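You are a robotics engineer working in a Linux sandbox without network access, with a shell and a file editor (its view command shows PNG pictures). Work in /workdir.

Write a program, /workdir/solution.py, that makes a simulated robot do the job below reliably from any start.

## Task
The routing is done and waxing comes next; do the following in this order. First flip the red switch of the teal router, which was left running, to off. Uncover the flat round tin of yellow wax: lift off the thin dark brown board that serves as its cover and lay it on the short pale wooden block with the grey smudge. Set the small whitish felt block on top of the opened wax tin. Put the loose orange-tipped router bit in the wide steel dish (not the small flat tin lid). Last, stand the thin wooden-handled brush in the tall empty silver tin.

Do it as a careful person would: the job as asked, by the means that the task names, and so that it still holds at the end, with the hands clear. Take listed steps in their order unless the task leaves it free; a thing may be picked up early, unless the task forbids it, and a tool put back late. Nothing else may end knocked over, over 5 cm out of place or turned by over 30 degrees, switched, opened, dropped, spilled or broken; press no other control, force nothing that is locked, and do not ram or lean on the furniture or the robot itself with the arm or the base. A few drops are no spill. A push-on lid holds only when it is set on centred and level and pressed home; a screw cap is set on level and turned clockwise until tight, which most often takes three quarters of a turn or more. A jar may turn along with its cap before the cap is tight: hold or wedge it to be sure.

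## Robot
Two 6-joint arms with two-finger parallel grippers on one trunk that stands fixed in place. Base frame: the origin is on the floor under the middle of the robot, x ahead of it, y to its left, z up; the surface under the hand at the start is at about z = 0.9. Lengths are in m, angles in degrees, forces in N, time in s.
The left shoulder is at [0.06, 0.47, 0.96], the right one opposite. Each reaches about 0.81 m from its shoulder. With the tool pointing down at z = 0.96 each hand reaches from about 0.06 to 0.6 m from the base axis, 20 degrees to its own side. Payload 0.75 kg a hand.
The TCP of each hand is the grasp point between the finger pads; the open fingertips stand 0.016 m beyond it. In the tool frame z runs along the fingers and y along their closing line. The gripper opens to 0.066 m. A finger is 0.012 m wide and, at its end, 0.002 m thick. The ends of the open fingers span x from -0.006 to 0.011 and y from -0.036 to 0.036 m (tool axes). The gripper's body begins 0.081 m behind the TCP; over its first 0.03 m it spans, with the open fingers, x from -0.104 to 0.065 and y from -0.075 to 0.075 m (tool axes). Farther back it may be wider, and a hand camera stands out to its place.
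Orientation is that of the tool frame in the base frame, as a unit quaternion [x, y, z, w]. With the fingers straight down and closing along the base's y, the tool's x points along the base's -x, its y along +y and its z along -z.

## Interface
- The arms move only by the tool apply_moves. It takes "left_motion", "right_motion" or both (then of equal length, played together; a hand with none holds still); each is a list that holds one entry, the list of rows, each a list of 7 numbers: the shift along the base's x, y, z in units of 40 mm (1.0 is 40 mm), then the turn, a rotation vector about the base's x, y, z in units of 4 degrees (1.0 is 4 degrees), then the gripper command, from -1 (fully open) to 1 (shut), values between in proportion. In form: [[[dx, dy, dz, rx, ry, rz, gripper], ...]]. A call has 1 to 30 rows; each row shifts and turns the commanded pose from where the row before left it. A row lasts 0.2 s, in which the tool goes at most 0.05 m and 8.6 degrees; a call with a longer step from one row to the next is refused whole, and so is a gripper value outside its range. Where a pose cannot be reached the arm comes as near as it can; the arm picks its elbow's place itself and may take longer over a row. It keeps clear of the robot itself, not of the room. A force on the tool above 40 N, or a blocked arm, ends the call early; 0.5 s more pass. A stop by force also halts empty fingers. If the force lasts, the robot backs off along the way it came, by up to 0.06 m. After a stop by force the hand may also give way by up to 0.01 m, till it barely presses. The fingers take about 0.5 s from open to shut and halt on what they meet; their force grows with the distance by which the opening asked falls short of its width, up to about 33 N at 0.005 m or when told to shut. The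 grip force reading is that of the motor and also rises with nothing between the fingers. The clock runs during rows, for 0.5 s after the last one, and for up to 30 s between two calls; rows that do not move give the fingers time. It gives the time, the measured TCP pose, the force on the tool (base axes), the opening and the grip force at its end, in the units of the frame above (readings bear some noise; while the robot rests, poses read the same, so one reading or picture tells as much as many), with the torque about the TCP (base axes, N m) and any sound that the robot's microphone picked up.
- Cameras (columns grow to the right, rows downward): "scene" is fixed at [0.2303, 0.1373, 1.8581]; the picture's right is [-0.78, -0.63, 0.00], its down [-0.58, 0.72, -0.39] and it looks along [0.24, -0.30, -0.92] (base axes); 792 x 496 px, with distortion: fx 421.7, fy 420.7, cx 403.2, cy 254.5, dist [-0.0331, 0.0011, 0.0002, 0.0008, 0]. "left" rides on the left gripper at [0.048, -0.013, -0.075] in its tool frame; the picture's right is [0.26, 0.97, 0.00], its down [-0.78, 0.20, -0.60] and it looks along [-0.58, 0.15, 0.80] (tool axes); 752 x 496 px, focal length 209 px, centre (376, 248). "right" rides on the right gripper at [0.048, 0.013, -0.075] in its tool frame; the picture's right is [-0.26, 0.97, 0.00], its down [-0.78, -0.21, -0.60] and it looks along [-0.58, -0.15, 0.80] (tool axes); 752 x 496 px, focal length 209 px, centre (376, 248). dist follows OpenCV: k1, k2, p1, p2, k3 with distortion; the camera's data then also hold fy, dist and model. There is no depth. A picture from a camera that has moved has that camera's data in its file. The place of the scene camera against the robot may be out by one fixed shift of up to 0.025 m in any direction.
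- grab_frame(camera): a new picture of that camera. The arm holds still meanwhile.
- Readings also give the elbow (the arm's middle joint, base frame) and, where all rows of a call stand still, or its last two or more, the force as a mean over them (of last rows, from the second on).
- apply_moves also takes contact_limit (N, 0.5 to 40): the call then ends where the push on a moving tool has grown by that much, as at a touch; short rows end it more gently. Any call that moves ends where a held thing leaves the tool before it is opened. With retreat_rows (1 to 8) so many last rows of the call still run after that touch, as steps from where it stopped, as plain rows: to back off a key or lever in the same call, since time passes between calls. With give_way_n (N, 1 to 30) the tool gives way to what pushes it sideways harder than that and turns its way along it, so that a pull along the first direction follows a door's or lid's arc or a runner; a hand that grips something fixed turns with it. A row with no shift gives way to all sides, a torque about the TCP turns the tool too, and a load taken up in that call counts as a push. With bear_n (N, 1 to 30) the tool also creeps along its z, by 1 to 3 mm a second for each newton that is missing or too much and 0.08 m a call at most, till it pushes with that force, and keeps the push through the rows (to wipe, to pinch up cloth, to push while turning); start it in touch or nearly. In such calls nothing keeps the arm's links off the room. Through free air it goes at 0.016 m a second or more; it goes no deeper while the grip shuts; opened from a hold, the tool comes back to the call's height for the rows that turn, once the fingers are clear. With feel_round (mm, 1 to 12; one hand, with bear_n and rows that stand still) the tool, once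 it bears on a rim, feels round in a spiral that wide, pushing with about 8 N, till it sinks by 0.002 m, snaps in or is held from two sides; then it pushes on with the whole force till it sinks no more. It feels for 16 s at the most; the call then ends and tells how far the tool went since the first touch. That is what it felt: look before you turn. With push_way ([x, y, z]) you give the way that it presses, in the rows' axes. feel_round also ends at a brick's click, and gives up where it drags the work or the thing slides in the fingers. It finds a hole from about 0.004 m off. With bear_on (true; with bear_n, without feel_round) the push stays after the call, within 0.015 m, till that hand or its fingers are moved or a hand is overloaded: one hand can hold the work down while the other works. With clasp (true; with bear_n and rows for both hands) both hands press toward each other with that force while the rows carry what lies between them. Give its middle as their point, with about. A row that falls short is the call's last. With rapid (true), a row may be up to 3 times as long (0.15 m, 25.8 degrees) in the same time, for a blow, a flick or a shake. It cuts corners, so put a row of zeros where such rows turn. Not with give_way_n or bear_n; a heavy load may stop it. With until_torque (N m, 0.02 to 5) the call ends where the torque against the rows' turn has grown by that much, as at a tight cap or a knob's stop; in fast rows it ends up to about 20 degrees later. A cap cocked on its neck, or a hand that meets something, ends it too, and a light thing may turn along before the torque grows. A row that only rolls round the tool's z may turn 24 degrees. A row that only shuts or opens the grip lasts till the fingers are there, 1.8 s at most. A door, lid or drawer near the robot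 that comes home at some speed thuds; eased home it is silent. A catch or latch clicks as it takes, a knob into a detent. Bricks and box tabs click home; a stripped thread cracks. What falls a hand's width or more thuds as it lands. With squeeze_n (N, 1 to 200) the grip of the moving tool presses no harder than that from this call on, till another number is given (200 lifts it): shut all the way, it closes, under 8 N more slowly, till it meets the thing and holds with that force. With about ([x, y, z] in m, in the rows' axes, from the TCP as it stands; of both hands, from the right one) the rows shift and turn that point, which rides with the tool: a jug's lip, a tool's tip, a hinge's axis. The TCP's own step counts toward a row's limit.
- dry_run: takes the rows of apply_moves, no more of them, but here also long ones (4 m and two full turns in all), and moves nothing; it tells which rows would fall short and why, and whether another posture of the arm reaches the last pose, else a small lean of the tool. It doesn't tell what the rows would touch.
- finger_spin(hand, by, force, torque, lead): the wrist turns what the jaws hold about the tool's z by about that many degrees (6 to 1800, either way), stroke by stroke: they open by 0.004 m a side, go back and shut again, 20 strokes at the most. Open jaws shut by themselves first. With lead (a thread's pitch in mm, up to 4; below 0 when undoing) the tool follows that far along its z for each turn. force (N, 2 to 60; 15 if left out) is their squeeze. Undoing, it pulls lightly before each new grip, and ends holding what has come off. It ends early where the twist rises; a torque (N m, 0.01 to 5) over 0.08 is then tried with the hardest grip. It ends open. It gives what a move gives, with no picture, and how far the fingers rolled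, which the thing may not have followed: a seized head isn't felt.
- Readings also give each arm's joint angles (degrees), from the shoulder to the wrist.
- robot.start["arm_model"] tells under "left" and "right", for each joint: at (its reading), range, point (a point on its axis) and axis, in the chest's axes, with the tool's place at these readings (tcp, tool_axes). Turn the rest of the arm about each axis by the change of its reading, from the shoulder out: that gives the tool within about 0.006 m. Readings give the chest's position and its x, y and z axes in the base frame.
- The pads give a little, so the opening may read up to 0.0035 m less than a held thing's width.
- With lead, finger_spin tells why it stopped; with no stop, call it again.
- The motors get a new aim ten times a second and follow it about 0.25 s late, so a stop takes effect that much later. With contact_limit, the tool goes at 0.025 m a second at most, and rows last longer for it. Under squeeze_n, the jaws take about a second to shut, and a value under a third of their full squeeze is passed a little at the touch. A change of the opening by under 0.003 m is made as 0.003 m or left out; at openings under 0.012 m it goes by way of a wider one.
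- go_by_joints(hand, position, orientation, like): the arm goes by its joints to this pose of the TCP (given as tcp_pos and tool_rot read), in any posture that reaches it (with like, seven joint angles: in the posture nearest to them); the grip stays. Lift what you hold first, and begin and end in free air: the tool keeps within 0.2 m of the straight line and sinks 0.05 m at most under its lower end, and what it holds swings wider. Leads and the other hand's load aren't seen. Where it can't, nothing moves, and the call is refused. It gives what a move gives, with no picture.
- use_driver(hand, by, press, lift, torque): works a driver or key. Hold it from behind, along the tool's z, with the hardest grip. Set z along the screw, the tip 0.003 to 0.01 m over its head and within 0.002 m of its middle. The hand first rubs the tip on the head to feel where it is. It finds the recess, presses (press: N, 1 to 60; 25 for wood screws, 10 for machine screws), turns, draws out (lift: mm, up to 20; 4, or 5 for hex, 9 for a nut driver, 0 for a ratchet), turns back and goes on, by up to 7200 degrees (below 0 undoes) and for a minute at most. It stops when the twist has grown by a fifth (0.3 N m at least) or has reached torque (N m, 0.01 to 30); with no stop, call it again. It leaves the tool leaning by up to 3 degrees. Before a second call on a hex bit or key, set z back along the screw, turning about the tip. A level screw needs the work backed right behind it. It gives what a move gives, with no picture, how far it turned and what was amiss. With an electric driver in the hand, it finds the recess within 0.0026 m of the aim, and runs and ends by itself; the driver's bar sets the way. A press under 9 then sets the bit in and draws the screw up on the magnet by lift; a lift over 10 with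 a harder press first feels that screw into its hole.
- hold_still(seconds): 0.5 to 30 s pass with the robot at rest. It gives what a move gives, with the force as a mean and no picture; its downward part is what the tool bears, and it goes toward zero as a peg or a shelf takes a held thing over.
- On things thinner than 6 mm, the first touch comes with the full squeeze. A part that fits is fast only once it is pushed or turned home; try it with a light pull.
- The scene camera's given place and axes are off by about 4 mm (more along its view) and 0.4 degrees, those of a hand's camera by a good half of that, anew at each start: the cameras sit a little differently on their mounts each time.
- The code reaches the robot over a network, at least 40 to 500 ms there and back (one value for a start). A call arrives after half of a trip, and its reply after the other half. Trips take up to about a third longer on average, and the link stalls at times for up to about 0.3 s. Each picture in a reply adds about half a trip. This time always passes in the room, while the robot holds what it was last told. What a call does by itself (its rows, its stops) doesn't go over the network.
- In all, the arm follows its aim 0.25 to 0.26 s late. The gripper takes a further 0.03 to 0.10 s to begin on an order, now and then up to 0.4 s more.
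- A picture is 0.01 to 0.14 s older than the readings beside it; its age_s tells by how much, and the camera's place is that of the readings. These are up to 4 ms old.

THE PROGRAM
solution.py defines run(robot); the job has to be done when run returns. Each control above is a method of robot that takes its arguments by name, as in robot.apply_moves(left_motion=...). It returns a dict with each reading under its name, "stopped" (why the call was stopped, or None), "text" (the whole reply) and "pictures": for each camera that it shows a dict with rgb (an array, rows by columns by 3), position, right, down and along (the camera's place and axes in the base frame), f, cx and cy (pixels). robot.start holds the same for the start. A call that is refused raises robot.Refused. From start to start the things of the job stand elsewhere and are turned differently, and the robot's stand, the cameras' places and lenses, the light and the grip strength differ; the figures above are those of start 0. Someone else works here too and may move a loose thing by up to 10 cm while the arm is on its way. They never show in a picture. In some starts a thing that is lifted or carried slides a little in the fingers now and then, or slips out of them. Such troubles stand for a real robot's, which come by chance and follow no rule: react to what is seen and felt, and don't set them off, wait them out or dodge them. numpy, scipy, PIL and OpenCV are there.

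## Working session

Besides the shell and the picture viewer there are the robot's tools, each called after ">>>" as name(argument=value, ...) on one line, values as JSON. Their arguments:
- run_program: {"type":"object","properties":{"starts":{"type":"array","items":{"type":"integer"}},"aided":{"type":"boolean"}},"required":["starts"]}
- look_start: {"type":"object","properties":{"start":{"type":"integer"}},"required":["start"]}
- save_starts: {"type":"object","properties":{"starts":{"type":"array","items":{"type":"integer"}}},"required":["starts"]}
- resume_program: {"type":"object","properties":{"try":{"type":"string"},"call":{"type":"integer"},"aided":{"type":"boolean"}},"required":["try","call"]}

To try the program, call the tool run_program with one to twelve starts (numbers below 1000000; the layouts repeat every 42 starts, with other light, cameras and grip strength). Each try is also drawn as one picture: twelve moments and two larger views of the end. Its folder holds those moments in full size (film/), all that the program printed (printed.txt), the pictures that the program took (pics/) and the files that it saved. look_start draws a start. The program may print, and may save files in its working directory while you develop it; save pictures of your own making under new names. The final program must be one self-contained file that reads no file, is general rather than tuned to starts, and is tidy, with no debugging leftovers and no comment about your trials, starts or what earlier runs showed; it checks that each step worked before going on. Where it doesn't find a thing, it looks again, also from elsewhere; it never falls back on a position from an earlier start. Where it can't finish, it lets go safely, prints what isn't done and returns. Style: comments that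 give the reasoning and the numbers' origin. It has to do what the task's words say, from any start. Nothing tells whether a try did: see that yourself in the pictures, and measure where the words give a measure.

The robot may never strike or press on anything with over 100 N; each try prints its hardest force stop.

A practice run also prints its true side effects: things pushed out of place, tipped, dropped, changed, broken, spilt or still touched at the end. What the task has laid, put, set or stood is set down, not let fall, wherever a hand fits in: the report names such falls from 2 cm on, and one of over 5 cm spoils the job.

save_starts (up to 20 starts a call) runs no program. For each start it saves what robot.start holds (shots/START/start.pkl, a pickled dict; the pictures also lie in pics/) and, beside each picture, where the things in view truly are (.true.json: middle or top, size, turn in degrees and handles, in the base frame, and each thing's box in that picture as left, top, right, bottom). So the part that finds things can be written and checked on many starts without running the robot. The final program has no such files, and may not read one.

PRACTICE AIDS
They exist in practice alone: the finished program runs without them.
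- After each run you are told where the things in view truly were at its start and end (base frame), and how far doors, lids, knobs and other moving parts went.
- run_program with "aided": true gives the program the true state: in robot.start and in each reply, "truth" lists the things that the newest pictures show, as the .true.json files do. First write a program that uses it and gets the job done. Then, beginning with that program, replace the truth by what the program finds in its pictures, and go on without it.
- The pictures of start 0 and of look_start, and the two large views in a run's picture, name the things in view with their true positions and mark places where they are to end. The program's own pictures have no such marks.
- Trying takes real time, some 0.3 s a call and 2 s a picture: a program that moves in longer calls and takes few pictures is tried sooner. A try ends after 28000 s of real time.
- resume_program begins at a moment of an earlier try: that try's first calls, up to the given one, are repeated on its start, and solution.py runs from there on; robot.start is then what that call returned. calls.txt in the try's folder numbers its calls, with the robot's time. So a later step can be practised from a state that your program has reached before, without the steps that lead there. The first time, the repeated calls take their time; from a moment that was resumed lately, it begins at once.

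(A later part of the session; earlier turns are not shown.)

```bash
cd /workdir && cat src/e_planner.py
```

```text
# ---------------------------------------------------------------- planning

WIDTH = {'board': 0.05, 'felt': 0.045, 'bit': 0.018, 'brush': 0.013}        # where it is gripped
GAPE = {'board': WIDEST, 'felt': WIDEST, 'bit': 0.046, 'brush': 0.042}      # jaws on the way in and out
STAND_OFF = 0.07        # back along the fingers: from there the hand's camera sees the thing between them
ROOM = 0.02             # a gap that is safe with all errors of sight and motion together
UP = np.array([0.0, 0.0, 1.0])
# Out to the side and high: the scene camera sees past the arm, and the other arm has the bench to itself.
PARK = np.array([-35, -18, 80, 0, 112, -5]) * DEG
SWING = np.array([0.6, 0.6, 0.45, 0.2, 0.25, 0.12])     # how far each joint carries the hand, per radian

# Where a tool does its work, the way it goes on from there (as offsets), and where its load is to end.
Station = namedtuple('Station', 'cost side tool leg into', defaults=[None])
NOWHERE = Station(np.inf, None, None, None)


def grasps(name, pose):
    """Ways to take a thing: the tool's poses, the thing's poses in the tool, and their drawbacks.

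    The jaws close across the thing's narrow side (y) and may tilt about that line. For a thing in a
    corner they may also come skewed or canted sideways: closing squares it up.
    """
    upright = name == 'bit' and abs(pose[2, 2]) > 0.7       # on its shank or, after a fall, on its head
    # The board and felt are best held in the middle. The brush is held where 0.1 m of its handle
    # stays free to go into the tin. The bit is held by its head; upright, from any side.
    places = {'board': [0, -0.02, 0.02, -0.04, 0.04], 'felt': [0, -0.01, 0.01, -0.02, 0.02],
              'brush': [0.03, 0.052, 0, -0.04, -0.07], 'bit': [0]}[name]
    skews = np.arange(0, 180, 15) if upright else [0, -10, 10] if name == 'board' else [0, -11, 11, -23, 23]
    cants = {'board': [0], 'felt': [0, -9, 9], 'brush': [0, -15, 15], 'bit': [0, -15, 15]}[name]
    along, skew, cant, tilt, flip = combinations(places, np.multiply(skews, DEG), np.multiply(cants, DEG),
                                                 np.arange(-72, 73, 8) * DEG, [0, np.pi])
    drawback = 2 * ((along - places[0]) / SKINS[name][:, 0].max()) ** 2 + 0.5 * tilt ** 2 + 8 * np.abs(cant)
    if upright:
        pose = pose @ turn('z', skew)
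        seat = pose @ shift(z=0.02) @ turn('y', np.pi * (pose[0, 2, 2] < 0))
    else:
        drawback += (skew / (12 * DEG)) ** 2
        if name == 'bit':       # lying, it is spun about its axis so that x points down
            pose = pose @ turn('z', np.arctan2(-pose[2, 1], -pose[2, 0]))
        seat = (pose @ shift(z=0.02) @ turn('y', -90 * DEG) if name == 'bit' else pose @ shift(along)) @ turn('z', skew)
    # The lower corner of the 12 mm wide fingertips goes to 3 mm over the board's underside (the tin
    # is below), 5 mm over the felt's (less for the lower finger when canted), and right down to the
    # bench for the brush, which is 8 mm thin. The bit's head lies 7 mm inside the tips.
    lowest = {'board': -0.003, 'felt': -0.005, 'brush': -0.0035, 'bit': -0.008}[name]
    inside = 0.007 if name == 'bit' else 0.0
    height = lowest + 0.006 * np.abs(np.sin(tilt)) + inside * np.cos(tilt) + WIDTH[name] / 2 * np.abs(cant)
    tools = (seat @ shift(z=np.maximum(height, 0) if name == 'bit' else height) @ turn('x', cant)
             @ pointing(0.0, tilt, flip) @ shift(-PAD_X, 0, inside - TIP))
    grips = squared(inv(tools) @ pose)
    if name == 'brush':         # with the handle on the camera's side, that would hang under the hand, blind to the tin
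        drawback += 1.0 * (grips[:, 0, 0] < 0)
    return tools, grips, drawback


def squared(grips):
    """A thing's poses in the tool once the pads have centred it and turned its sides parallel to them."""
    across = grips[..., :3, 1]
    axis = np.cross(across, np.sign(across[..., 1:2]) * [0, 1, 0])
    turned = Rotation.from_rotvec(unit(axis) * np.arcsin(length(axis))[..., None]).as_matrix()
    tips = np.array([PAD_X, 0, TIP])
    offset = np.einsum('...ij,...j->...i', turned, grips[..., :3, 3] - tips)
    return pose_of((tips + offset) * [1, 0, 1], turned @ grips[..., :3, :3])


def goals(name, destination):
    """Poses in which a thing may be let go at its destination, and their drawbacks."""
    over = shift(*destination[:3, 3]) @ turn('z', np.arctan2(destination[1, 0], destination[0, 0]))
    yaws = np.arange(0, 360, 15) * DEG
    if name == 'board':         # best along the block and in its middle
        yaw, slide, lean = combinations(yaws, [0, -0.025, 0.025], np.array([0, -6, 6]) * DEG)
        poses = resting(name, BLOCK_TOP, over @ shift(slide) @ turn('z', yaw) @ turn('y', lean))
        return poses, 1.2 * np.abs(np.sin(yaw)) + 30 * np.abs(slide) + 15 * np.abs(lean)
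    if name == 'felt':
        yaw, lean = combinations(yaws, np.array([0, -8, 8, -16, 16]) * DEG)
        return resting(name, WAX_TOP, over @ turn('z', yaw) @ turn('y', lean)), 8 * np.abs(lean)
    if name == 'bit':           # laid down, or on its head: on its 6 mm shank it would topple as the jaws open
        yaw, lean = combinations(yaws, np.r_[60:121:10, 180, 240:301:10] * DEG)
        poses = resting(name, DISH_FLOOR, over @ turn('z', yaw) @ turn('y', lean) @ shift(z=-0.01))
        return poses, np.minimum(5 * np.cos(lean) ** 2, 1 + 4 * np.abs(np.sin(lean)))
    # Bristles up. Crossing the tin's axis at half its depth, the handle keeps off both rim and wall.
    yaw, lean = combinations(yaws, np.array([0, -9, 9, -18, 18]) * DEG)
    poses = resting(name, TIN_FLOOR, over @ turn('z', yaw) @ turn('y', lean - 90 * DEG) @ shift(0.086 - 0.042))
    return poses, 6 * lean ** 2


def strain(joints):
    """How awkward postures are: near the joints' ends or with the forearm rolled over; inf if impossible."""
    margin = np.minimum(joints - LOWEST, HIGHEST - joints)
    cost = (np.clip(1 - margin / (15 * DEG), 0, 1) ** 2).sum(-1) + 0.15 * joints[..., 3] ** 2
    return np.where(margin.min(-1) < 0, np.inf, cost)


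def smooth(joints):
    """Whether no joint leaps along a way (the last axis but one), as it would round its range's end."""
    return np.abs(np.diff(joints, axis=-2)).max((-1, -2)) < 50 * DEG


def tightness(gaps, room):
    return np.clip(1 - gaps / room, 0, None) ** 2


def cheapest(bounds, full_cost, batch, patience):
    """The index with the least full cost, and that cost, given lower bounds; None if all are inf."""
    order = np.argsort(bounds)[:np.isfinite(bounds).sum()]
    best, least = None, np.inf
    for first in range(0, min(len(order), 12 * patience), batch):
        some = order[first:first + batch]
        if bounds[some[0]] >= least - 0.2 - first / patience:   # the longer the search, the less is left to gain
            break
        costs = full_cost(some)
        if costs.min() < least:
            best, least = some[costs.argmin()], costs.min()
    return best, least


class Planner:
    """Chooses grasps, set-downs, viewpoints and ways, all in true joints and poses."""

    def __init__(self, belief):
        self.belief = belief
        self.whim = 0       # grows with each failure, so that a plan that failed is not simply repeated

    def bias(self, side, tools, like):
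        """What counts against tool poses besides their merits: chance, and being far from one already reached."""
        bias = self.whim * self.belief.random.random(len(tools))
        return bias if like is None else np.minimum(60 * apart(tools, like.tool), 2) + 2 * (side != like.side)

    def joints(self, side, tools):
        return joints_for(side, shift(*-self.belief.errors[side][6:]) @ tools)

    def distances(self, points, name):
        """From points to a thing, as far as they are within twice ROOM of it."""
        pose = self.belief.where(name)
        extent = place(pose, SKINS[name])
        near = ((points > extent.min(0) - 2 * ROOM) & (points < extent.max(0) + 2 * ROOM)).all(-1)
        distance, local = np.full(near.shape, 2 * ROOM), place(inv(pose), points[near])
        distance[near] = np.min([solid.distance(local) for solid in self.belief.shapes[name]], 0)
        return distance

    def gaps(self, side, joints, opening, load=None, grips=None, touch=()):
        """The gap (up to twice ROOM) to the bench, the clutter and each thing, for each set of joints.

        What is listed in touch may be met by the fingertips and the load, but not by the rest.
        """
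        belief = self.belief
        _, fore, tool = links(side, joints.reshape(-1, 6))
        hand = gripper_skin(opening)
        hand = hand[np.argsort(hand[:, 2])]
        firm = len(FOREARM_SKIN) + (hand[:, 2] < -0.012).sum()
        parts = [place(fore, FOREARM_SKIN), place(tool, hand)]
        if load:
            grips = np.broadcast_to(grips, joints.shape[:-1] + (4, 4)).reshape(-1, 4, 4)
            parts.append(place(tool @ grips, SKINS[load]))
        cloud = np.concatenate(parts, 1) + belief.errors[side][6:]
        # The load may start out touching its neighbours, so it is granted the error of sight.
        slack = np.where(np.arange(cloud.shape[1]) < len(FOREARM_SKIN) + len(hand), 0, 0.005)
        gaps = [(cloud[..., 2] - BENCH + slack)[:, :firm if 'bench' in touch else None].min(1),
                np.maximum(belief.clutter_distance(cloud).min(1), 0.008)]       # known only roughly: never a bar
        for name in belief.things():
            if name != load and name not in belief.holder:
                some = slice(firm if name in touch else None)
                gaps.append((self.distances(cloud[:, some], name) + slack[some]).min(1))
        return np.minimum(gaps, 2 * ROOM).T.reshape(joints.shape[:-1] + (-1,))

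    def brink(self, loads):
        """How near loads are to the bench's edge (0 to 1): one that slips out may bounce and roll 0.1 m."""
        return tightness(self.belief.mapped(self.belief.inland, loads[..., :3, 3]), 0.1)

    def leg_cost(self, side, tools, offsets, *hand):
        """The cost of straight legs from tool poses through these offsets (pose, step, xyz)."""
        joints = self.joints(side, shift(*np.moveaxis(offsets, -1, 0)) @ tools[:, None])
        gaps = self.gaps(side, joints, *hand).min(1)
        cost = strain(joints).max(1) / 2 + 6 * tightness(gaps, ROOM).sum(1)
        return np.where((gaps.min(1) > 0.002) & smooth(joints), cost, np.inf)

    def station_cost(self, side, name, tools, grips, into=None):
        """The cost of taking or leaving a thing at tool poses, and the loaded leg's best corners for each.

        The empty hand comes or goes along its fingers. The load goes up; or back, if something is
        overhead; or low and inwards, if it lies at the bench's edge.
        """
        back = -tools[:, None, :3, 2]
        touch = ('bench', name, into or ('wax tin' if name == 'board' else None))
        cost = self.leg_cost(side, tools, back * [[0], [0.015], [0.04], [STAND_OFF]], GAPE[name], None, None, touch)
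        steps = np.array([[0], [0.3], [0.6], [1]])
        if into == 'tall tin':      # till the brush's end is 25 mm over the middle of the mouth
            ends = (tools @ grips @ shift(-0.086))[:, None, :3, 3]
            ways = [(self.belief.where(into)[:3, 3] + 0.0675 * UP - ends) * (0.11 + 0.89 * steps)]
        else:
            ways = [UP, back, back * [1, 1, 0] + 0.1 * UP, (1, 0, 0.1), (1, 0.8, 0.1), (1, -0.8, 0.1)]
            ways = [0.012 * UP + 0.05 * steps * unit(way + 0 * back) for way in ways]
        loaded = np.full((len(ways), len(tools)), np.inf)
        for i, way in enumerate(ways[:1 if into == 'dish' else None]):
            worth = np.isfinite(cost) & (loaded.min(0) > 1)
            if worth.any():
                leg = self.leg_cost(side, tools[worth], way[worth], WIDTH[name], name, grips[worth, None], touch)
                loaded[i, worth] = leg + 0.1 * i + 5 * self.brink(shift(*way[worth, -1].T) @ (tools @ grips)[worth])
        return cost + loaded.min(0), np.array(ways)[loaded.argmin(0), np.arange(len(tools))][:, [0, -1]]

    def bound(self, side, tools):
        """A quick lower bound of station_cost."""
        return (strain(self.joints(side, tools @ shift(z=-STAND_OFF))) + strain(self.joints(side, tools))) / 2

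    def pick(self, name, targets, into, like=None):
        """The best station to take a thing so that it can be left at one of the targets.

        With like, a station that the hand has already gone to, those near it are preferred.
        """
        best = NOWHERE
        for side in SIDES:
            tools, grips, costs = grasps(name, self.belief.where(name))
            costs = costs + self.bias(side, tools, like)
            usable = np.isfinite(self.bound(side, tools))
            tools, grips, costs = tools[usable], grips[usable], costs[usable]
            _, firsts, kind = np.unique(grips.reshape(-1, 16).round(3), axis=0, return_index=True, return_inverse=True)
            onward = self.bound(side, targets[0] @ inv(grips[firsts])[:, None]) + targets[1]
            onward = onward.min(1, initial=np.inf)[kind]
            legs, leaving = np.zeros((len(tools), 2, 3)), {}

            def full_cost(some):
                cost, legs[some] = self.station_cost(side, name, tools[some], grips[some])
                cost += costs[some]
                total = np.full(len(some), np.inf)
                for k in np.argsort(cost + onward[some])[:6]:
                    if cost[k] + onward[some[k]] < min(best.cost, total.min() - 0.2):
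                        key = kind[some[k]]
                        leaving[key] = leaving.get(key) or self.leave(side, name, grips[some[k]], targets, into)
                        total[k] = cost[k] + leaving[key].cost
                return total

            bounds = costs + self.bound(side, tools) + onward
            i, cost = cheapest(np.where(bounds < best.cost, bounds, np.inf), full_cost, 40, 200)
            if cost < best.cost:
                best = Station(cost, side, tools[i], legs[i], into)
        return best

    def leave(self, side, name, grip, targets, into, like=None):
        """The best station to let go of a thing that is held like this."""
        tools = targets[0] @ inv(grip)
        flaws = targets[1] + (self.bias(side, tools, like) if like else 0)
        legs = np.zeros((len(tools), 2, 3))

        def full_cost(some):
            cost, legs[some] = self.station_cost(side, name, tools[some], np.tile(grip, (len(some), 1, 1)), into)
            return cost + flaws[some]

        i, cost = cheapest(self.bound(side, tools) + flaws, full_cost, 6, 20)
        return NOWHERE if i is None else Station(cost, side, tools[i], legs[i], into)

    def choose(self, name, plan):
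        """Plan for the thing's destination or, if that is awkward, for a stopover on the bench."""
        targets = goals(name, self.belief.where(DESTINATION[name]))
        best = plan(targets, DESTINATION[name])
        if best.cost > 4:
            stopover = plan(self.stopovers(name, targets), 'bench')
            best = stopover if stopover.cost + 3 + 3 * self.whim < best.cost else best
        return best

    def stopovers(self, name, targets):
        """Poses on free bench where a thing can be put down and taken anew, and the cost of going on from each."""
        belief = self.belief
        x, y, yaw = combinations(np.arange(0.36, 0.7, 0.04), np.arange(-0.4, 0.41, 0.04), np.arange(0, 360, 30) * DEG)
        poses = shift(x, y) @ turn('z', yaw) @ resting(name, BENCH, BIT_LYING if name == 'bit' else np.eye(4))
        skins = place(poses, SKINS[name])
        gaps = np.min([belief.clutter_distance(skins)] + [self.distances(skins, other) for other in belief.things()
                                                          if other != name], (0, 2))
        poses = poses[(gaps > 1.7 * ROOM) & belief.mapped(belief.bare, skins).all(1)]
        _, grips, drawback = grasps(name, np.eye(4) if name != 'bit' else BIT_LYING)
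        grips, drawback = grips[drawback < 0.7], drawback[drawback < 0.7]
        access = {side: self.bound(side, poses[:, None] @ inv(grips)) + drawback for side in SIDES}
        flaws = np.min([access[side] + (self.bound(side, targets[0] @ inv(grips)[:, None]) + targets[1]).min(1)
                        for side in SIDES], (0, 2))
        # The router is the one tall thing: beside it the hand has no choice of how to come.
        flaws += 8 * tightness(length((poses - belief.where('router'))[:, :2, 3]), 0.25) + 5 * self.brink(poses)
        # Either hand may be the one that brings it, so each gets its share of places that it reaches well.
        best = np.unique([np.argsort(flaws + np.median(access[side], 1).clip(0, 5))[:100] for side in SIDES])
        return poses[best], flaws[best]

    def flip(self, like=None):
        """The best station for the shut fingertips over the switch; its leg is the stroke downwards."""
        # The tips come between the paddle (0.147 m up) and the collar (0.168), 10 mm off the housing,
        # and go down and a little outwards, for leverage, to where the paddle's top is when it is off.
        router = self.belief.where('router')
        azimuth, tilt, roll = combinations(np.r_[-45:46:15] * DEG, np.r_[50:91:5] * DEG, np.r_[0:360:30] * DEG)
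        tools = router @ shift(-0.046, 0, 0.157) @ pointing(azimuth, tilt, roll) @ shift(-PAD_X, 0, -TIP)
        drawback = 2 * azimuth ** 2 + 4 * (tilt - 65 * DEG) ** 2 + 0.7 * np.cos(roll) ** 2
        stroke, best = rotate(router, np.array([-0.004, 0, -0.026])), NOWHERE
        for side in SIDES:
            flaws = drawback + self.bias(side, tools, like)

            def full_cost(some):
                back = -tools[some, None, :3, 2]
                way = back * np.array([[STAND_OFF], [0.03], [0], [0]]) + np.array([[0], [0], [0], [1]]) * stroke
                return (flaws[some] + self.leg_cost(side, tools[some], way, 0, None, None, ['router'])
                        + self.leg_cost(side, tools[some], back * [[STAND_OFF], [0.06]], WIDEST))

            i, cost = cheapest(self.bound(side, tools) + flaws, full_cost, 20, 100)
            if cost < best.cost:
                best = Station(cost, side, tools[i], stroke)
        return best

    def drag(self, name, like=None):
        """The best station to slide a thing out of a corner, with the shut fingertips pressed on its top."""
        belief, pose = self.belief, self.belief.where(name)
        others = [other for other in belief.things() if other != name]
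        heading, far = combinations(np.arange(0, 360, 15) * DEG, [0.04, 0.07, 0.1, 0.13])
        ways = far[:, None] * np.c_[np.cos(heading), np.sin(heading), 0 * far]
        swept = place(pose, SKINS[name]) + (ways[:, None] * np.linspace(0.15, 1, 7)[:, None])[:, :, None]
        gaps = np.min([belief.clutter_distance(swept)] + [self.distances(swept, other) for other in others], (0, 3))
        merit = (6 * far + 2 * tightness(gaps, ROOM / 2).max(1) + 3 * tightness(gaps[:, -1], 2 * ROOM)
                 + 25 * tightness(length((pose[:3, 3] + ways - belief.where('router')[:3, 3])[:, :2]), 0.2))
        if name == 'felt':      # if it has fallen on its edge, it tips over when drawn broadside
            merit -= 8 * np.abs(unit(ways) @ pose[:3, 2])
        # The bench is known to go on where it has been seen bare, and under the thing itself.
        on_bench = belief.mapped(belief.bare, swept[:, -1]).mean(1) > 0.6
        usable = np.flatnonzero(on_bench & (gaps.min(1) > -0.001))
        usable = usable[np.argsort(merit[usable])[:8]]
        way, along, azimuth, tilt, roll = combinations(usable, np.array([0, -0.45, 0.45]) * SKINS[name][:, 0].max(),
                                                       np.arange(0, 360, 20) * DEG, np.array([15, 30, 45, 55]) * DEG,
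                                                       np.arange(0, 360, 90) * DEG)
        body = SHAPES[name][0]
        spots = place(pose, body.surface_over(body.centre + np.outer(along, [1, 0, 0]), pose[2, :3]))
        spots[:, 2] += 0.005 * np.sin(tilt) * np.abs(np.cos(roll))      # the tips' lower corner touches first
        tools, best = shift(*spots.T) @ pointing(azimuth, tilt, roll) @ shift(-PAD_X, 0, -TIP), NOWHERE
        for side in SIDES:
            flaws = merit[way] + (along != 0) + tilt ** 2 + self.bias(side, tools, like)

            def full_cost(some):
                back, onward = -tools[some, None, :3, 2], ways[way[some], None]
                legs = [back * [[STAND_OFF], [0.03]], onward * [[0], [0.3], [0.6], [1]], onward + back * STAND_OFF]
                return (flaws[some] + self.leg_cost(side, tools[some], np.hstack(legs), 0, None, None, [name, 'bench'])
                        + self.leg_cost(side, tools[some], back * [[STAND_OFF], [0.06]], WIDEST) / 2)

            i, cost = cheapest(self.bound(side, tools) + flaws, full_cost, 40, 200)
            if cost < best.cost:
                best = Station(cost, side, tools[i], ways[way[i]])
        return best

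    def peek(self, station, name):
        """Joints near a set-down from which the hand's camera sees the destination past load and fingers."""
        belief, side = self.belief, station.side
        offsets = np.array(combinations(*[np.arange(-0.12, 0.121, 0.03)] * 2, [-0.04, 0, 0.04, 0.08]))
        tools = shift(*(station.leg[1][:, None] + offsets)) @ station.tool
        rim = place(belief.where(station.into), SKINS[station.into][SKINS[station.into][:, 2] > 0][::2])
        points, camera = place(inv(tools), rim).reshape(-1, 3), belief.poses[side + ' camera']
        seen = place(inv(camera), points)
        shown = (np.abs(seen[:, :2]) < seen[:, 2:] * [1.6, 1.05]).all(1)      # the field of view, less a margin
        for solid, pose in ([(solid, belief.poses[name]) for solid in SHAPES[name]]
                            + [(FINGERS[s], shift(y=s * WIDTH[name] / 2)) for s in FINGERS]):
            shown &= ~solid.hides(place(inv(pose), camera[None, :3, 3])[0], place(inv(pose), points))
        joints = self.joints(side, tools)
        flaws = (5 * np.maximum(0.85 - shown.reshape(len(tools), -1).mean(1), 0) + 8 * length(offsets.T)
                 + strain(joints) / 2 + 5 * self.brink(tools @ belief.poses[name]))
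        i, _ = cheapest(flaws, lambda some: flaws[some] + 10 * tightness(
            self.gaps(side, joints[some], WIDTH[name], name, belief.poses[name]), 1.5 * ROOM).sum(1), 10, 100)
        return joints[i]

    def viewpoint(self, side, point):
        """Joints from which this hand's camera sees a point from above; None if there are none."""
        azimuth, tilt, away = combinations(np.r_[-120:121:15] * DEG, np.r_[0:46:15] * DEG, [0.16, 0.22, 0.28])
        joints = self.joints(side, shift(*point) @ pointing(azimuth, tilt) @ shift(0.03, 0, -away))
        flaws = strain(joints) + tilt + 6 * np.abs(away - 0.2) + self.whim * self.belief.random.random(len(tilt))
        for i in np.argsort(flaws)[:np.isfinite(flaws).sum()]:
            eye = (tool_at(side, joints[i]) @ self.belief.mount[side])[None, :3, 3]
            hidden = any(solid.hides(place(inv(pose), eye)[0], place(inv(pose), point[None]))[0]
                         for owner, solid, pose in self.belief.blockers(None) if owner == 'router')
            if not hidden and self.gaps(side, joints[i][None], WIDEST).min() > 1.9 * ROOM:
                return joints[i]

    def route(self, side, goal):
        """Joint waypoints to the goal (up and back, across, down again), and the least gap between the ends."""
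        load = self.belief.load(side)
        grip = self.belief.poses.get(load)

        def gaps_along(a, b):
            way = np.linspace(a, b, int(length((b - a) * SWING) / 0.02) + 2)
            return self.gaps(side, way, self.belief.opening[side], load, grip).min(1)

        def cost(a, b):
            gaps = gaps_along(a, b)
            risk = (30 * tightness(gaps, 2 * ROOM) + 600 * tightness(gaps, 0.012)).mean()
            if load:
                risk += 40 * self.brink(tool_at(side, np.linspace(a, b, 8)) @ grip).mean()
            return length((b - a) * SWING) * (3 + risk)

        def detours(joints):
            tool = tool_at(side, joints)
            up, back = combinations([0, 0.04, 0.09, 0.15, 0.22], [0, 0.07, 0.15])
            offsets = np.outer(UP, up) + np.outer(unit((shoulder(side) - tool[:3, 3]) * [1, 1, 0]), back)
            vias = np.vstack([joints, np.clip(joints_for(side, shift(*offsets[:, 1:]) @ tool), LOWEST, HIGHEST), PARK])
            return vias, np.array([cost(joints, via) for via in vias])

        start = self.belief.true_joints(side)
        (outs, out_costs), (ins, in_costs) = detours(start), detours(goal)
        a, b = combinations(np.arange(len(outs)), np.arange(len(ins)))
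        ends = out_costs[a] + in_costs[b]
        i, _ = cheapest(ends + 3 * length((outs[a] - ins[b]) * SWING),
                        lambda some: ends[some] + cost(outs[a[some[0]]], ins[b[some[0]]]), 1, 200)
        way = [start, outs[a[i]], ins[b[i]], goal]
        gaps = np.concatenate([gaps_along(*leg) for leg in zip(way, way[1:])])
        return np.array(way[1:]), gaps.min() - min(0, gaps[0], gaps[-1])
```

```bash
cd /workdir && cat src/f_arms.py src/g_job.py
```

```text
# ---------------------------------------------------------------- moving

class Trouble(Exception):
    """Something did not go as planned."""


ROW_UNITS = np.array([0.04] * 3 + [4 * DEG] * 3)
BRISK, STEADY, GENTLE = 0.75, 0.35, 0.14                # paces, as shares of the longest step a row may take
BORNE = 12          # newtons upwards that tell of something under the hand: friction alone reads as 8 at most


def play_and_droop(joints):
    """How far short of its command friction stops each joint, and how far the arm's weight turns it on.

    Measured by stepping each joint to and fro. At the shoulder both grow with the wrist's reach.
    """
    reach = UPPER_ARM * np.sin(joints[1] + CRANK) + FOREARM * np.sin(joints[1] + joints[2])
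    return np.array([[0.1, 0.48 + 1.45 * reach, 0.5, 0.12, 0.18, 0.1], [0, 3.1 * reach, 0.3, 0, 0, 0]]) * DEG


def row_share(steps):
    return np.maximum(length(steps[:, :3]) / 0.05, length(steps[:, 3:]) / (8.6 * DEG))


class Arms:
    """Turns ways in true joints into rows that make up for the joints' errors and play."""

    def __init__(self, robot, belief, planner):
        self.robot, self.belief, self.planner = robot, belief, planner
        self.slack = {side: np.zeros(6) for side in SIDES}      # where each command stands in the play, -1 to 1
        self.clicked = False
        self.jaws = {side: -1.0 for side in SIDES}
        self.upward = 0.0       # the force on the hand that moved last

    def send(self, side, steps):
        rows = np.c_[steps / ROW_UNITS, np.full(len(steps), self.jaws[side])]
        reply = self.robot.apply_moves(**{side + '_motion': [rows.tolist()]})
        self.belief.read(reply)
        self.clicked |= 'click' in reply['text']
        self.upward = reply[side + '_contact_force'][2]
        if reply['stopped']:
            self.slack[side] = np.zeros(6)
            raise Trouble(reply['stopped'])

    def set_jaws(self, side, opening):
        jaws = 1 - 2 * opening / WIDEST
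        if jaws != self.jaws[side]:
            self.jaws[side] = jaws
            self.send(side, np.zeros((2, 6)))

    def follow(self, side, waypoints, pace):
        """Go through these joints, easing in and out."""
        corners = np.vstack([self.belief.joints[side], waypoints - self.belief.errors[side][:6]])
        way = np.vstack([np.linspace(a, b, 20, endpoint=False) for a, b in zip(corners, corners[1:])] + [corners[-1]])
        tools = tool_at(side, way)
        joint_share = np.abs(np.diff(way, axis=0)).max(1) / (12 * DEG)      # nor does any joint turn much faster
        sizes = np.maximum(row_share(step_between(tools[:-1], tools[1:])), joint_share)
        marks = np.r_[0, np.cumsum(sizes + 1e-9)]
        count = int(marks[-1] / pace) + 3
        speeds = np.minimum(np.minimum(np.arange(count), np.arange(count)[::-1]) + 0.5, 2)
        way = np.stack([np.interp(np.r_[0, np.cumsum(speeds)] / speeds.sum(), marks / marks[-1], q) for q in way.T], -1)
        slack = [self.slack[side]]
        for step in np.diff(way, axis=0):       # a joint that turns back by 0.1 degrees has its play taken up
            slack.append(np.clip(slack[-1] + 2 * step / (0.1 * DEG), -1, 1))
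        play, droop = np.moveaxis([play_and_droop(joints) for joints in way], 1, 0)
        aims = tool_at(side, way + play * slack - droop)
        steps = step_between(aims[:-1], aims[1:])
        parts = np.ceil(row_share(steps) / 0.97 + 1e-9).astype(int)
        steps = np.repeat(steps / parts[:, None], parts, 0)
        self.slack[side] = slack[-1]
        for rows in np.array_split(steps, (len(steps) + 29) // 30):
            self.send(side, rows)

    def glide(self, side, tool, pace=GENTLE):
        """Go straight to a tool pose."""
        here = self.belief.where(side)
        joints = self.planner.joints(side, bend(here, np.outer([0.25, 0.5, 0.75, 1], step_between(here, tool))))
        if not smooth(np.vstack([self.belief.true_joints(side), joints])):
            raise Trouble('the arm has no straight way there')
        self.follow(side, joints, pace)

    def reach(self, side, tool, pace=GENTLE, within=0.002, tries=3):
        """Glide to a tool pose and correct what is left, without leaning on anything; how far off it stays."""
        for _ in range(tries):
            if apart(self.belief.where(side), tool) > within:
                self.glide(side, tool, pace)
            # Over 12 mm is more than friction explains: pushing on would only press harder.
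            if apart(self.belief.where(side), tool) > 0.012 or self.upward > BORNE:
                break
        for _ in range(4):          # at its stiffest the arm gives 0.4 mm a newton, so this never lifts it off
            if self.upward > BORNE + 2:
                self.send(side, np.array([[0, 0, 0.0004 * (self.upward - BORNE + 2), 0, 0, 0]]))
        return apart(self.belief.where(side), tool)

    def press_till_click(self, side, lowest):
        """Move the command on downwards, about 5 N at a time, and a last time after the click; then take it back."""
        step, count = np.array([[0, 0, -0.0025, 0, 0, 0]] * 2), 0
        while count < 7 and self.belief.where(side)[2, 3] > lowest:
            count, done = count + 1, self.clicked
            self.send(side, step)
            if done:
                break
        self.send(side, -step * count)

    def travel(self, side, goal):
        """Go to these joints by a free way, with whatever the hand holds."""
        belief = self.belief
        if length((goal - belief.true_joints(side)) * SWING) > 0.004:
            waypoints, gap = self.planner.route(side, goal)
            if gap < -0.001:
                raise Trouble('no free way for the %s arm' % side)
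            self.follow(side, waypoints, BRISK if gap > ROOM else STEADY)

    def park(self, *sides):
        for side in sides or SIDES:
            if length((PARK - self.belief.true_joints(side)) * SWING) > 0.06:
                self.travel(side, PARK)


# ---------------------------------------------------------------- the job

OTHER = {'left': 'right', 'right': 'left'}
# Spots on the bench at which the hands look to survey it; the first of each side covers its half.
SURVEY = {side: shift([0.5, 0.42, 0.62, 0.6, 0.4], -sign * np.array([0.2, 0, 0.3, 0.1, 0.35]), BENCH)[:, :3, 3]
          for side, sign in SIDES.items()}
ATTEMPTS = 8
# A grasp that costs more than this has only millimetres to spare. The felt, which slides well, is then drawn out first.
CORNERED = 7


class Job:
    def __init__(self, robot):
        self.robot = robot
        self.belief = Belief(robot.start)
        self.planner = Planner(self.belief)
        self.arms = Arms(robot, self.belief, self.planner)
        self.view = None
        self.drags = 0
        self.alarms = Counter()         # how often each destination has seemed to move
        self.fallen = set()             # things that have slipped out of the fingers

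    # ---- looking

    def look(self, camera, *wanted, everywhere=False):
        """Take a picture and learn from it; whether it shows the first of the wanted things."""
        picture = self.robot.grab_frame(camera=camera)['pictures'][camera]
        self.view, seen = self.belief.observe(camera, picture, wanted, everywhere)
        return bool(wanted) and wanted[0] in seen

    def go(self, side, joints):
        self.arms.park(OTHER[side])
        self.arms.travel(side, joints)

    def look_at(self, side, point, *wanted, everywhere=False):
        joints = self.planner.viewpoint(side, point)
        if joints is None or self.belief.load(side):
            return False
        self.arms.set_jaws(side, WIDEST)
        self.go(side, joints)
        return self.look(side, *wanted, everywhere=everywhere)

    def overview(self, *wanted, everywhere=False):
        self.arms.park()
        seen = self.look('scene', *wanted, everywhere=everywhere)
        self.belief.map_bench(self.view)
        return seen

    def survey(self):
        """Find the things from above, and tie each arm to them by a look of its own."""
        self.overview(*SHAPES)
        self.find('router')
        for side in SIDES:
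            self.look_at(side, SURVEY[side][0], *SHAPES)
        self.overview(*SHAPES)
        for name in SHAPES:         # all of them have to be steered round from the start
            self.find(name)
        return True

    def inspect(self, name, pose, everywhere=False):
        """Look for a thing round a pose, with the nearer hand first."""
        sides = sorted(SIDES, key=lambda side: length(pose[:3, 3] - shoulder(side)))
        return any(self.look_at(side, pose[:3, 3], name, everywhere=everywhere) for side in sides)

    def find(self, name):
        """Make sure that a thing's place is known: look round where it was, then all over the bench."""
        belief = self.belief
        if belief.knows(name) or name in belief.poses and self.inspect(name, belief.where(name)):
            return
        if self.overview(name, everywhere=True):
            return
        if name in self.view.hunches and self.inspect(name, self.view.hunches[name], everywhere=True):
            return
        for spots in zip(*SURVEY.values()):
            for side, point in zip(SIDES, spots):
                if self.look_at(side, point, name, everywhere=True):
                    return
        belief.refuted.clear()      # one of the places that were ruled out may have been right after all
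        raise Trouble('the %s is nowhere to be seen' % name)

    def close_in(self, name, station, plan):
        """Go to just short of a station and look, planning anew till the plan holds from close by."""
        if station is NOWHERE:      # it may have been seen wrongly, so it is looked at anew
            self.belief.missing.add(name)
            self.find(name)
        for _ in range(5):
            if station is NOWHERE:
                raise Trouble('no hand can get at the %s' % name)
            side = station.side
            self.go(side, self.planner.joints(side, station.tool @ shift(z=-STAND_OFF)))
            self.arms.set_jaws(side, WIDEST)
            if not self.look(side, name):
                self.belief.refute(name)
                raise Trouble('the %s is not where it was' % name)
            before, station = station, plan(station)
            if station.side == side and apart(station.tool, before.tool) < 0.015:
                return station
        raise Trouble('the %s does not keep still' % name)

    def home_in(self, name, station):
        """Come to 30 mm from a station and look once more; the station's tool pose as it then is."""
        pose = self.belief.where(name)
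        self.arms.reach(station.side, station.tool @ shift(z=-0.03), STEADY, within=0.003, tries=2)
        if not self.look(station.side, name) or apart(self.belief.where(name), pose) > 0.012:
            raise Trouble('the %s has moved' % name)
        return self.belief.where(name) @ inv(pose) @ station.tool

    def back_off(self, side):
        """Draw the empty hand back along its fingers, as far as the arm allows, and open it."""
        tools = self.belief.where(side) @ shift(z=-STAND_OFF * np.array([1, 0.7, 0.4]))
        for tool in tools[np.isfinite(strain(self.planner.joints(side, tools)))][:1]:
            self.arms.glide(side, tool, STEADY)
        self.arms.set_jaws(side, WIDEST)

    # ---- the switch

    def switch_is_off(self):
        """By the last picture: whether red shows where the paddle's end is when it is right down."""
        self.view.blockers = [body for body in self.view.blockers if body[0] != 'router']
        end = PADDLE_OFF.spots[0][PADDLE_OFF.spots[0][:, 0] < -0.053]
        return (self.view.share_of('red', place(self.belief.where('router'), end)) or 0) > 0.6

    def switch_off(self):
        belief, arms = self.belief, self.arms
        self.find('router')
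        station = self.close_in('router', self.planner.flip(), self.planner.flip)
        if self.switch_is_off():
            return True
        side = station.side
        arms.set_jaws(side, 0)
        tool = self.home_in('router', station)
        if arms.reach(side, tool) > 0.007:
            raise Trouble('the fingertips did not get over the switch')
        arms.clicked = False
        arms.glide(side, shift(*station.leg) @ tool)
        # A stiff switch presses the router down on its springs, by up to 14 mm, before it goes over.
        arms.press_till_click(side, tool[2, 3] + station.leg[2] - 0.012)
        belief.shapes['router'][-1] = PADDLE_OFF
        self.back_off(side)
        return self.look(side, 'router') and self.switch_is_off()

    # ---- taking and leaving things

    def slide_out(self, name):
        """Slide a cornered thing into the open; False if there is no way to."""
        def plan(like=None):
            return self.planner.drag(name, like)

        station = plan()
        if station is NOWHERE:
            return False
        self.drags += 1
        station = self.close_in(name, station, plan)
        self.arms.set_jaws(station.side, 0)
        tool = self.home_in(name, station)
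        if self.arms.reach(station.side, tool) > 0.007:
            raise Trouble('the fingertips did not get on to the %s' % name)
        # The arm gives about 1 mm for each newton, so this presses with 7 N. It lets up again at the end.
        way = np.outer([0, 0.25, 0.5, 0.75, 1, 1], station.leg) - np.outer([1, 1, 1, 1, 1, 0], 0.007 * UP)
        self.belief.handled.add(name)
        self.arms.follow(station.side, self.planner.joints(station.side, shift(*way.T) @ tool), GENTLE)
        self.belief.put(name, shift(*station.leg) @ self.belief.where(name), RESTING_SPREAD)
        self.back_off(station.side)
        if not self.look(station.side, name):
            self.belief.missing.add(name)
        return True

    def take(self, name):
        """Grip a thing and lift it; False if it had to be slid out of a corner first."""
        belief, arms, planner = self.belief, self.arms, self.planner

        def plan(like=None):
            return planner.choose(name, lambda targets, into: planner.pick(name, targets, into, like))

        station = plan()
        awkward = station.cost > CORNERED + 4 * self.drags or belief.where(name)[2, 2] < 0.9
        if (station is NOWHERE or name == 'felt' and awkward) and self.slide_out(name):
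            return False
        station = self.close_in(name, station, plan)
        side = station.side
        arms.set_jaws(side, GAPE[name])
        tool = self.home_in(name, station)
        # For the thin brush the tips go right down to the bench, which may stop them some millimetres early.
        if arms.reach(side, tool) > (0.011 if name == 'brush' else 0.007):
            raise Trouble('the fingers did not get round the %s' % name)
        belief.handled.add(name)
        arms.set_jaws(side, 0)
        excess = belief.opening[side] - WIDTH[name]
        if not -0.007 < excess < 0.01:      # it reads up to 3.5 mm too small, and a thing held askew is wider
            belief.refute(name)
            raise Trouble('the fingers missed the %s' % name)
        hand, pose = belief.where(side), belief.where(name)
        if name == 'bit':       # round, so any spin will do: the one that has its y along the closing line
            pose = pose @ turn('z', np.arctan2(-pose[:3, 0] @ hand[:3, 1], pose[:3, 1] @ hand[:3, 1]))
        # Half of what closing did to the thing is in doubt; along the closing line far less, unless it is askew.
        grip, askew = inv(hand) @ pose, excess > 0.0025
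        doubt = np.abs(step_between(grip, squared(grip))) * [0.5, 0.5 if askew else 0.1, 0.5, 0.5, 0.5, 0.5]
        belief.put(name, hand @ (grip if askew else squared(grip)), HELD_SPREAD + doubt, side)
        for corner, pace in zip(station.leg, (GENTLE, STEADY)):
            arms.glide(side, shift(*corner) @ tool, pace)
        return True

    def watch(self, side, name, into):
        """Look at a load and where it is to go, from the hand or else from above; False if that is seen to be gone."""
        belief = self.belief
        # After three alarms it is the hand's own shadow that deceives, and the looks with the hand away are trusted.
        if into == 'bench' or self.alarms[into] >= 3:
            self.look(side, name)
            return True
        before = belief.where(into)[:3, 3]
        if not self.look(side, into, name):
            self.look('scene', into)
        self.alarms[into] += into in belief.missing or length(belief.where(into)[:3, 3] - before) > 0.015
        return into not in belief.missing

    def lower(self, name, station):
        """Bring a load to 12 mm over its place and look a last time; if that has gone, lift it again."""
        arms, side, alarms = self.arms, station.side, self.alarms[station.into]
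        near, far = (shift(*corner) @ station.tool for corner in station.leg)
        arms.reach(side, far, within=0.004, tries=2)
        if arms.reach(side, near, within=0.003, tries=2) < 0.015:
            self.watch(side, name, station.into)
            if self.alarms[station.into] == alarms:
                return True
        arms.glide(side, far, STEADY)
        return False

    def leave(self, name, choose):
        """Carry a held thing to where it is to go, following that if it is moved, and set it down."""
        belief, arms, planner = self.belief, self.arms, self.planner
        side = belief.holder[name]

        def plan(like=None):
            if belief.opening[side] < 0.003:
                raise Trouble('the %s has slipped out' % name)
            grip = belief.poses[name]
            station = choose(name, lambda targets, into: planner.leave(side, name, grip, targets, into, like))
            if station is NOWHERE:
                raise Trouble('the %s cannot be set down as it is held' % name)
            return station

        self.look(side, name)
        station = plan()
        if station.into != 'bench':
            self.go(side, planner.peek(station, name))
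            if not self.watch(side, name, station.into):
                raise Trouble('the %s is not where it was' % station.into)
            station = plan(station)
        for _ in range(5):
            self.go(side, planner.joints(side, shift(*station.leg[1]) @ station.tool))
            if not self.watch(side, name, station.into):
                raise Trouble('the %s has been moved' % station.into)
            before, station = station, plan(station)
            if apart(station.tool, before.tool) < 0.015 and self.lower(name, station):
                break
        else:
            raise Trouble('the %s cannot be brought down on the %s' % (name, station.into))
        # Aiming 2 mm too low sets the thing down for certain, with a few newtons.
        arms.reach(side, shift(z=-0.002) @ station.tool, within=0.006, tries=2)
        belief.put(name, belief.where(name), LOOSE_SPREAD)
        if station.into == 'tall tin':
            belief.shapes['tall tin'] = FILLED_TIN
        arms.set_jaws(side, GAPE[name])
        self.back_off(side)
        if not self.look(side, name):
            belief.missing.add(name)

    def in_place(self, name):
        """Whether a thing was seen, since it was let go, resting well inside its destination."""
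        belief = self.belief
        if not belief.knows(name) or name in belief.holder or name not in belief.handled:
            return False
        pose, destination = belief.where(name), belief.where(DESTINATION[name])
        x, y, z = (inv(destination) @ pose)[:3, 3]
        level = abs(pose[2, 2]) > 0.98      # within 11 degrees; heights are only good to 10 mm at full stretch
        if name == 'board':
            return level and abs(x) < 0.065 and abs(y) < 0.02 and abs(z - 0.016) < 0.012
        if name == 'felt':
            return level and np.hypot(x, y) < 0.022 and abs(z - 0.025) < 0.012
        if name == 'bit':       # its head is on the dish's floor
            return length((pose @ shift(z=0.02) - destination)[:2, 3]) < 0.064
        foot = (pose @ shift(-0.086) - destination)[:3, 3]
        return pose[2, 0] > 0.7 and length(foot[:2]) < 0.034 and foot[2] < -0.02

    def transfer(self, name):
        belief = self.belief
        self.overview(name, *SHAPES)
        self.find(name)
        if self.in_place(name) and name not in self.fallen:
            return True
        self.fallen.discard(name)       # even if it fell into place, it gets one try at being set down properly
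        self.find(DESTINATION[name])
        if name in belief.holder or self.take(name):
            self.leave(name, self.planner.choose)
        return self.in_place(name)

    # ---- keeping at it

    def recover(self):
        """After trouble, free each hand that holds nothing, so that the step can begin anew."""
        belief, arms = self.belief, self.arms
        for side in SIDES:
            name = belief.load(side)
            if name and belief.opening[side] > 0.003:
                continue
            if name:        # it has slipped out, and lies somewhere below
                belief.put(name, shift(*belief.where(name)[:2, 3]) @ RESTS[name][-1][0], RESTING_SPREAD)
                belief.missing.add(name)
                self.fallen.add(name)
            elif belief.opening[side] > 0.003 and arms.jaws[side] == 1:       # shut on something, where it lies
                arms.set_jaws(side, min(WIDEST, belief.opening[side] + 0.025))
            if self.planner.gaps(side, belief.true_joints(side), belief.opening[side]).min() < ROOM:
                self.back_off(side)
            arms.set_jaws(side, WIDEST)

    def persist(self, step, *details):
        """Do a step again and again till it tells that it has worked; whether it did."""
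        troubled = False
        for attempt in range(ATTEMPTS):
            self.planner.whim = 0.5 * attempt
            try:
                if troubled:
                    self.recover()
                troubled = False
                if step(*details):
                    return True
            except (Trouble, self.robot.Refused, np.linalg.LinAlgError) as trouble:
                print('Trouble:', trouble)
                troubled = True
        return False

    def clear_away(self):
        """Set down on the bench whatever is still held, and take the hands away."""
        def on_the_bench(name, plan):
            return plan(self.planner.stopovers(name, goals(name, self.belief.where(DESTINATION[name]))), 'bench')

        self.recover()
        for name in filter(None, map(self.belief.load, SIDES)):
            self.leave(name, on_the_bench)
        self.arms.park()
        return True


def run(robot):
    job = Job(robot)
    steps = [('find the things', job.survey), ('switch the router off', job.switch_off)]
    steps += [('move the %s to the %s' % pair, job.transfer, pair[0]) for pair in DESTINATION.items()]
    # Later steps may have disturbed earlier ones, so each thing is looked at once more with the hands away.
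    steps += [('check the %s' % name, job.transfer, name) for name in DESTINATION]
    while steps and job.persist(*steps[0][1:]):
        steps.pop(0)
    job.persist(job.clear_away)
    print('Not done: ' + ', '.join(step[0] for step in steps) if steps else 'All done.')
```

```bash
cd /workdir && cmp sol.py solution.py && echo same; grep -nE "_INJECT|pickle|open\(|truth" solution.py; awk 'length>120{print FILENAME": "FNR}' solution.py; python3 -W error -c "import solution" && echo ok; python3 -m pyflakes solution.py 2>&1 | head; cp solution.py final_v2.py; wc solution.py
```

```text
same
ok
python3.13: No module named pyflakes
  1827  13066 103958 solution.py
```

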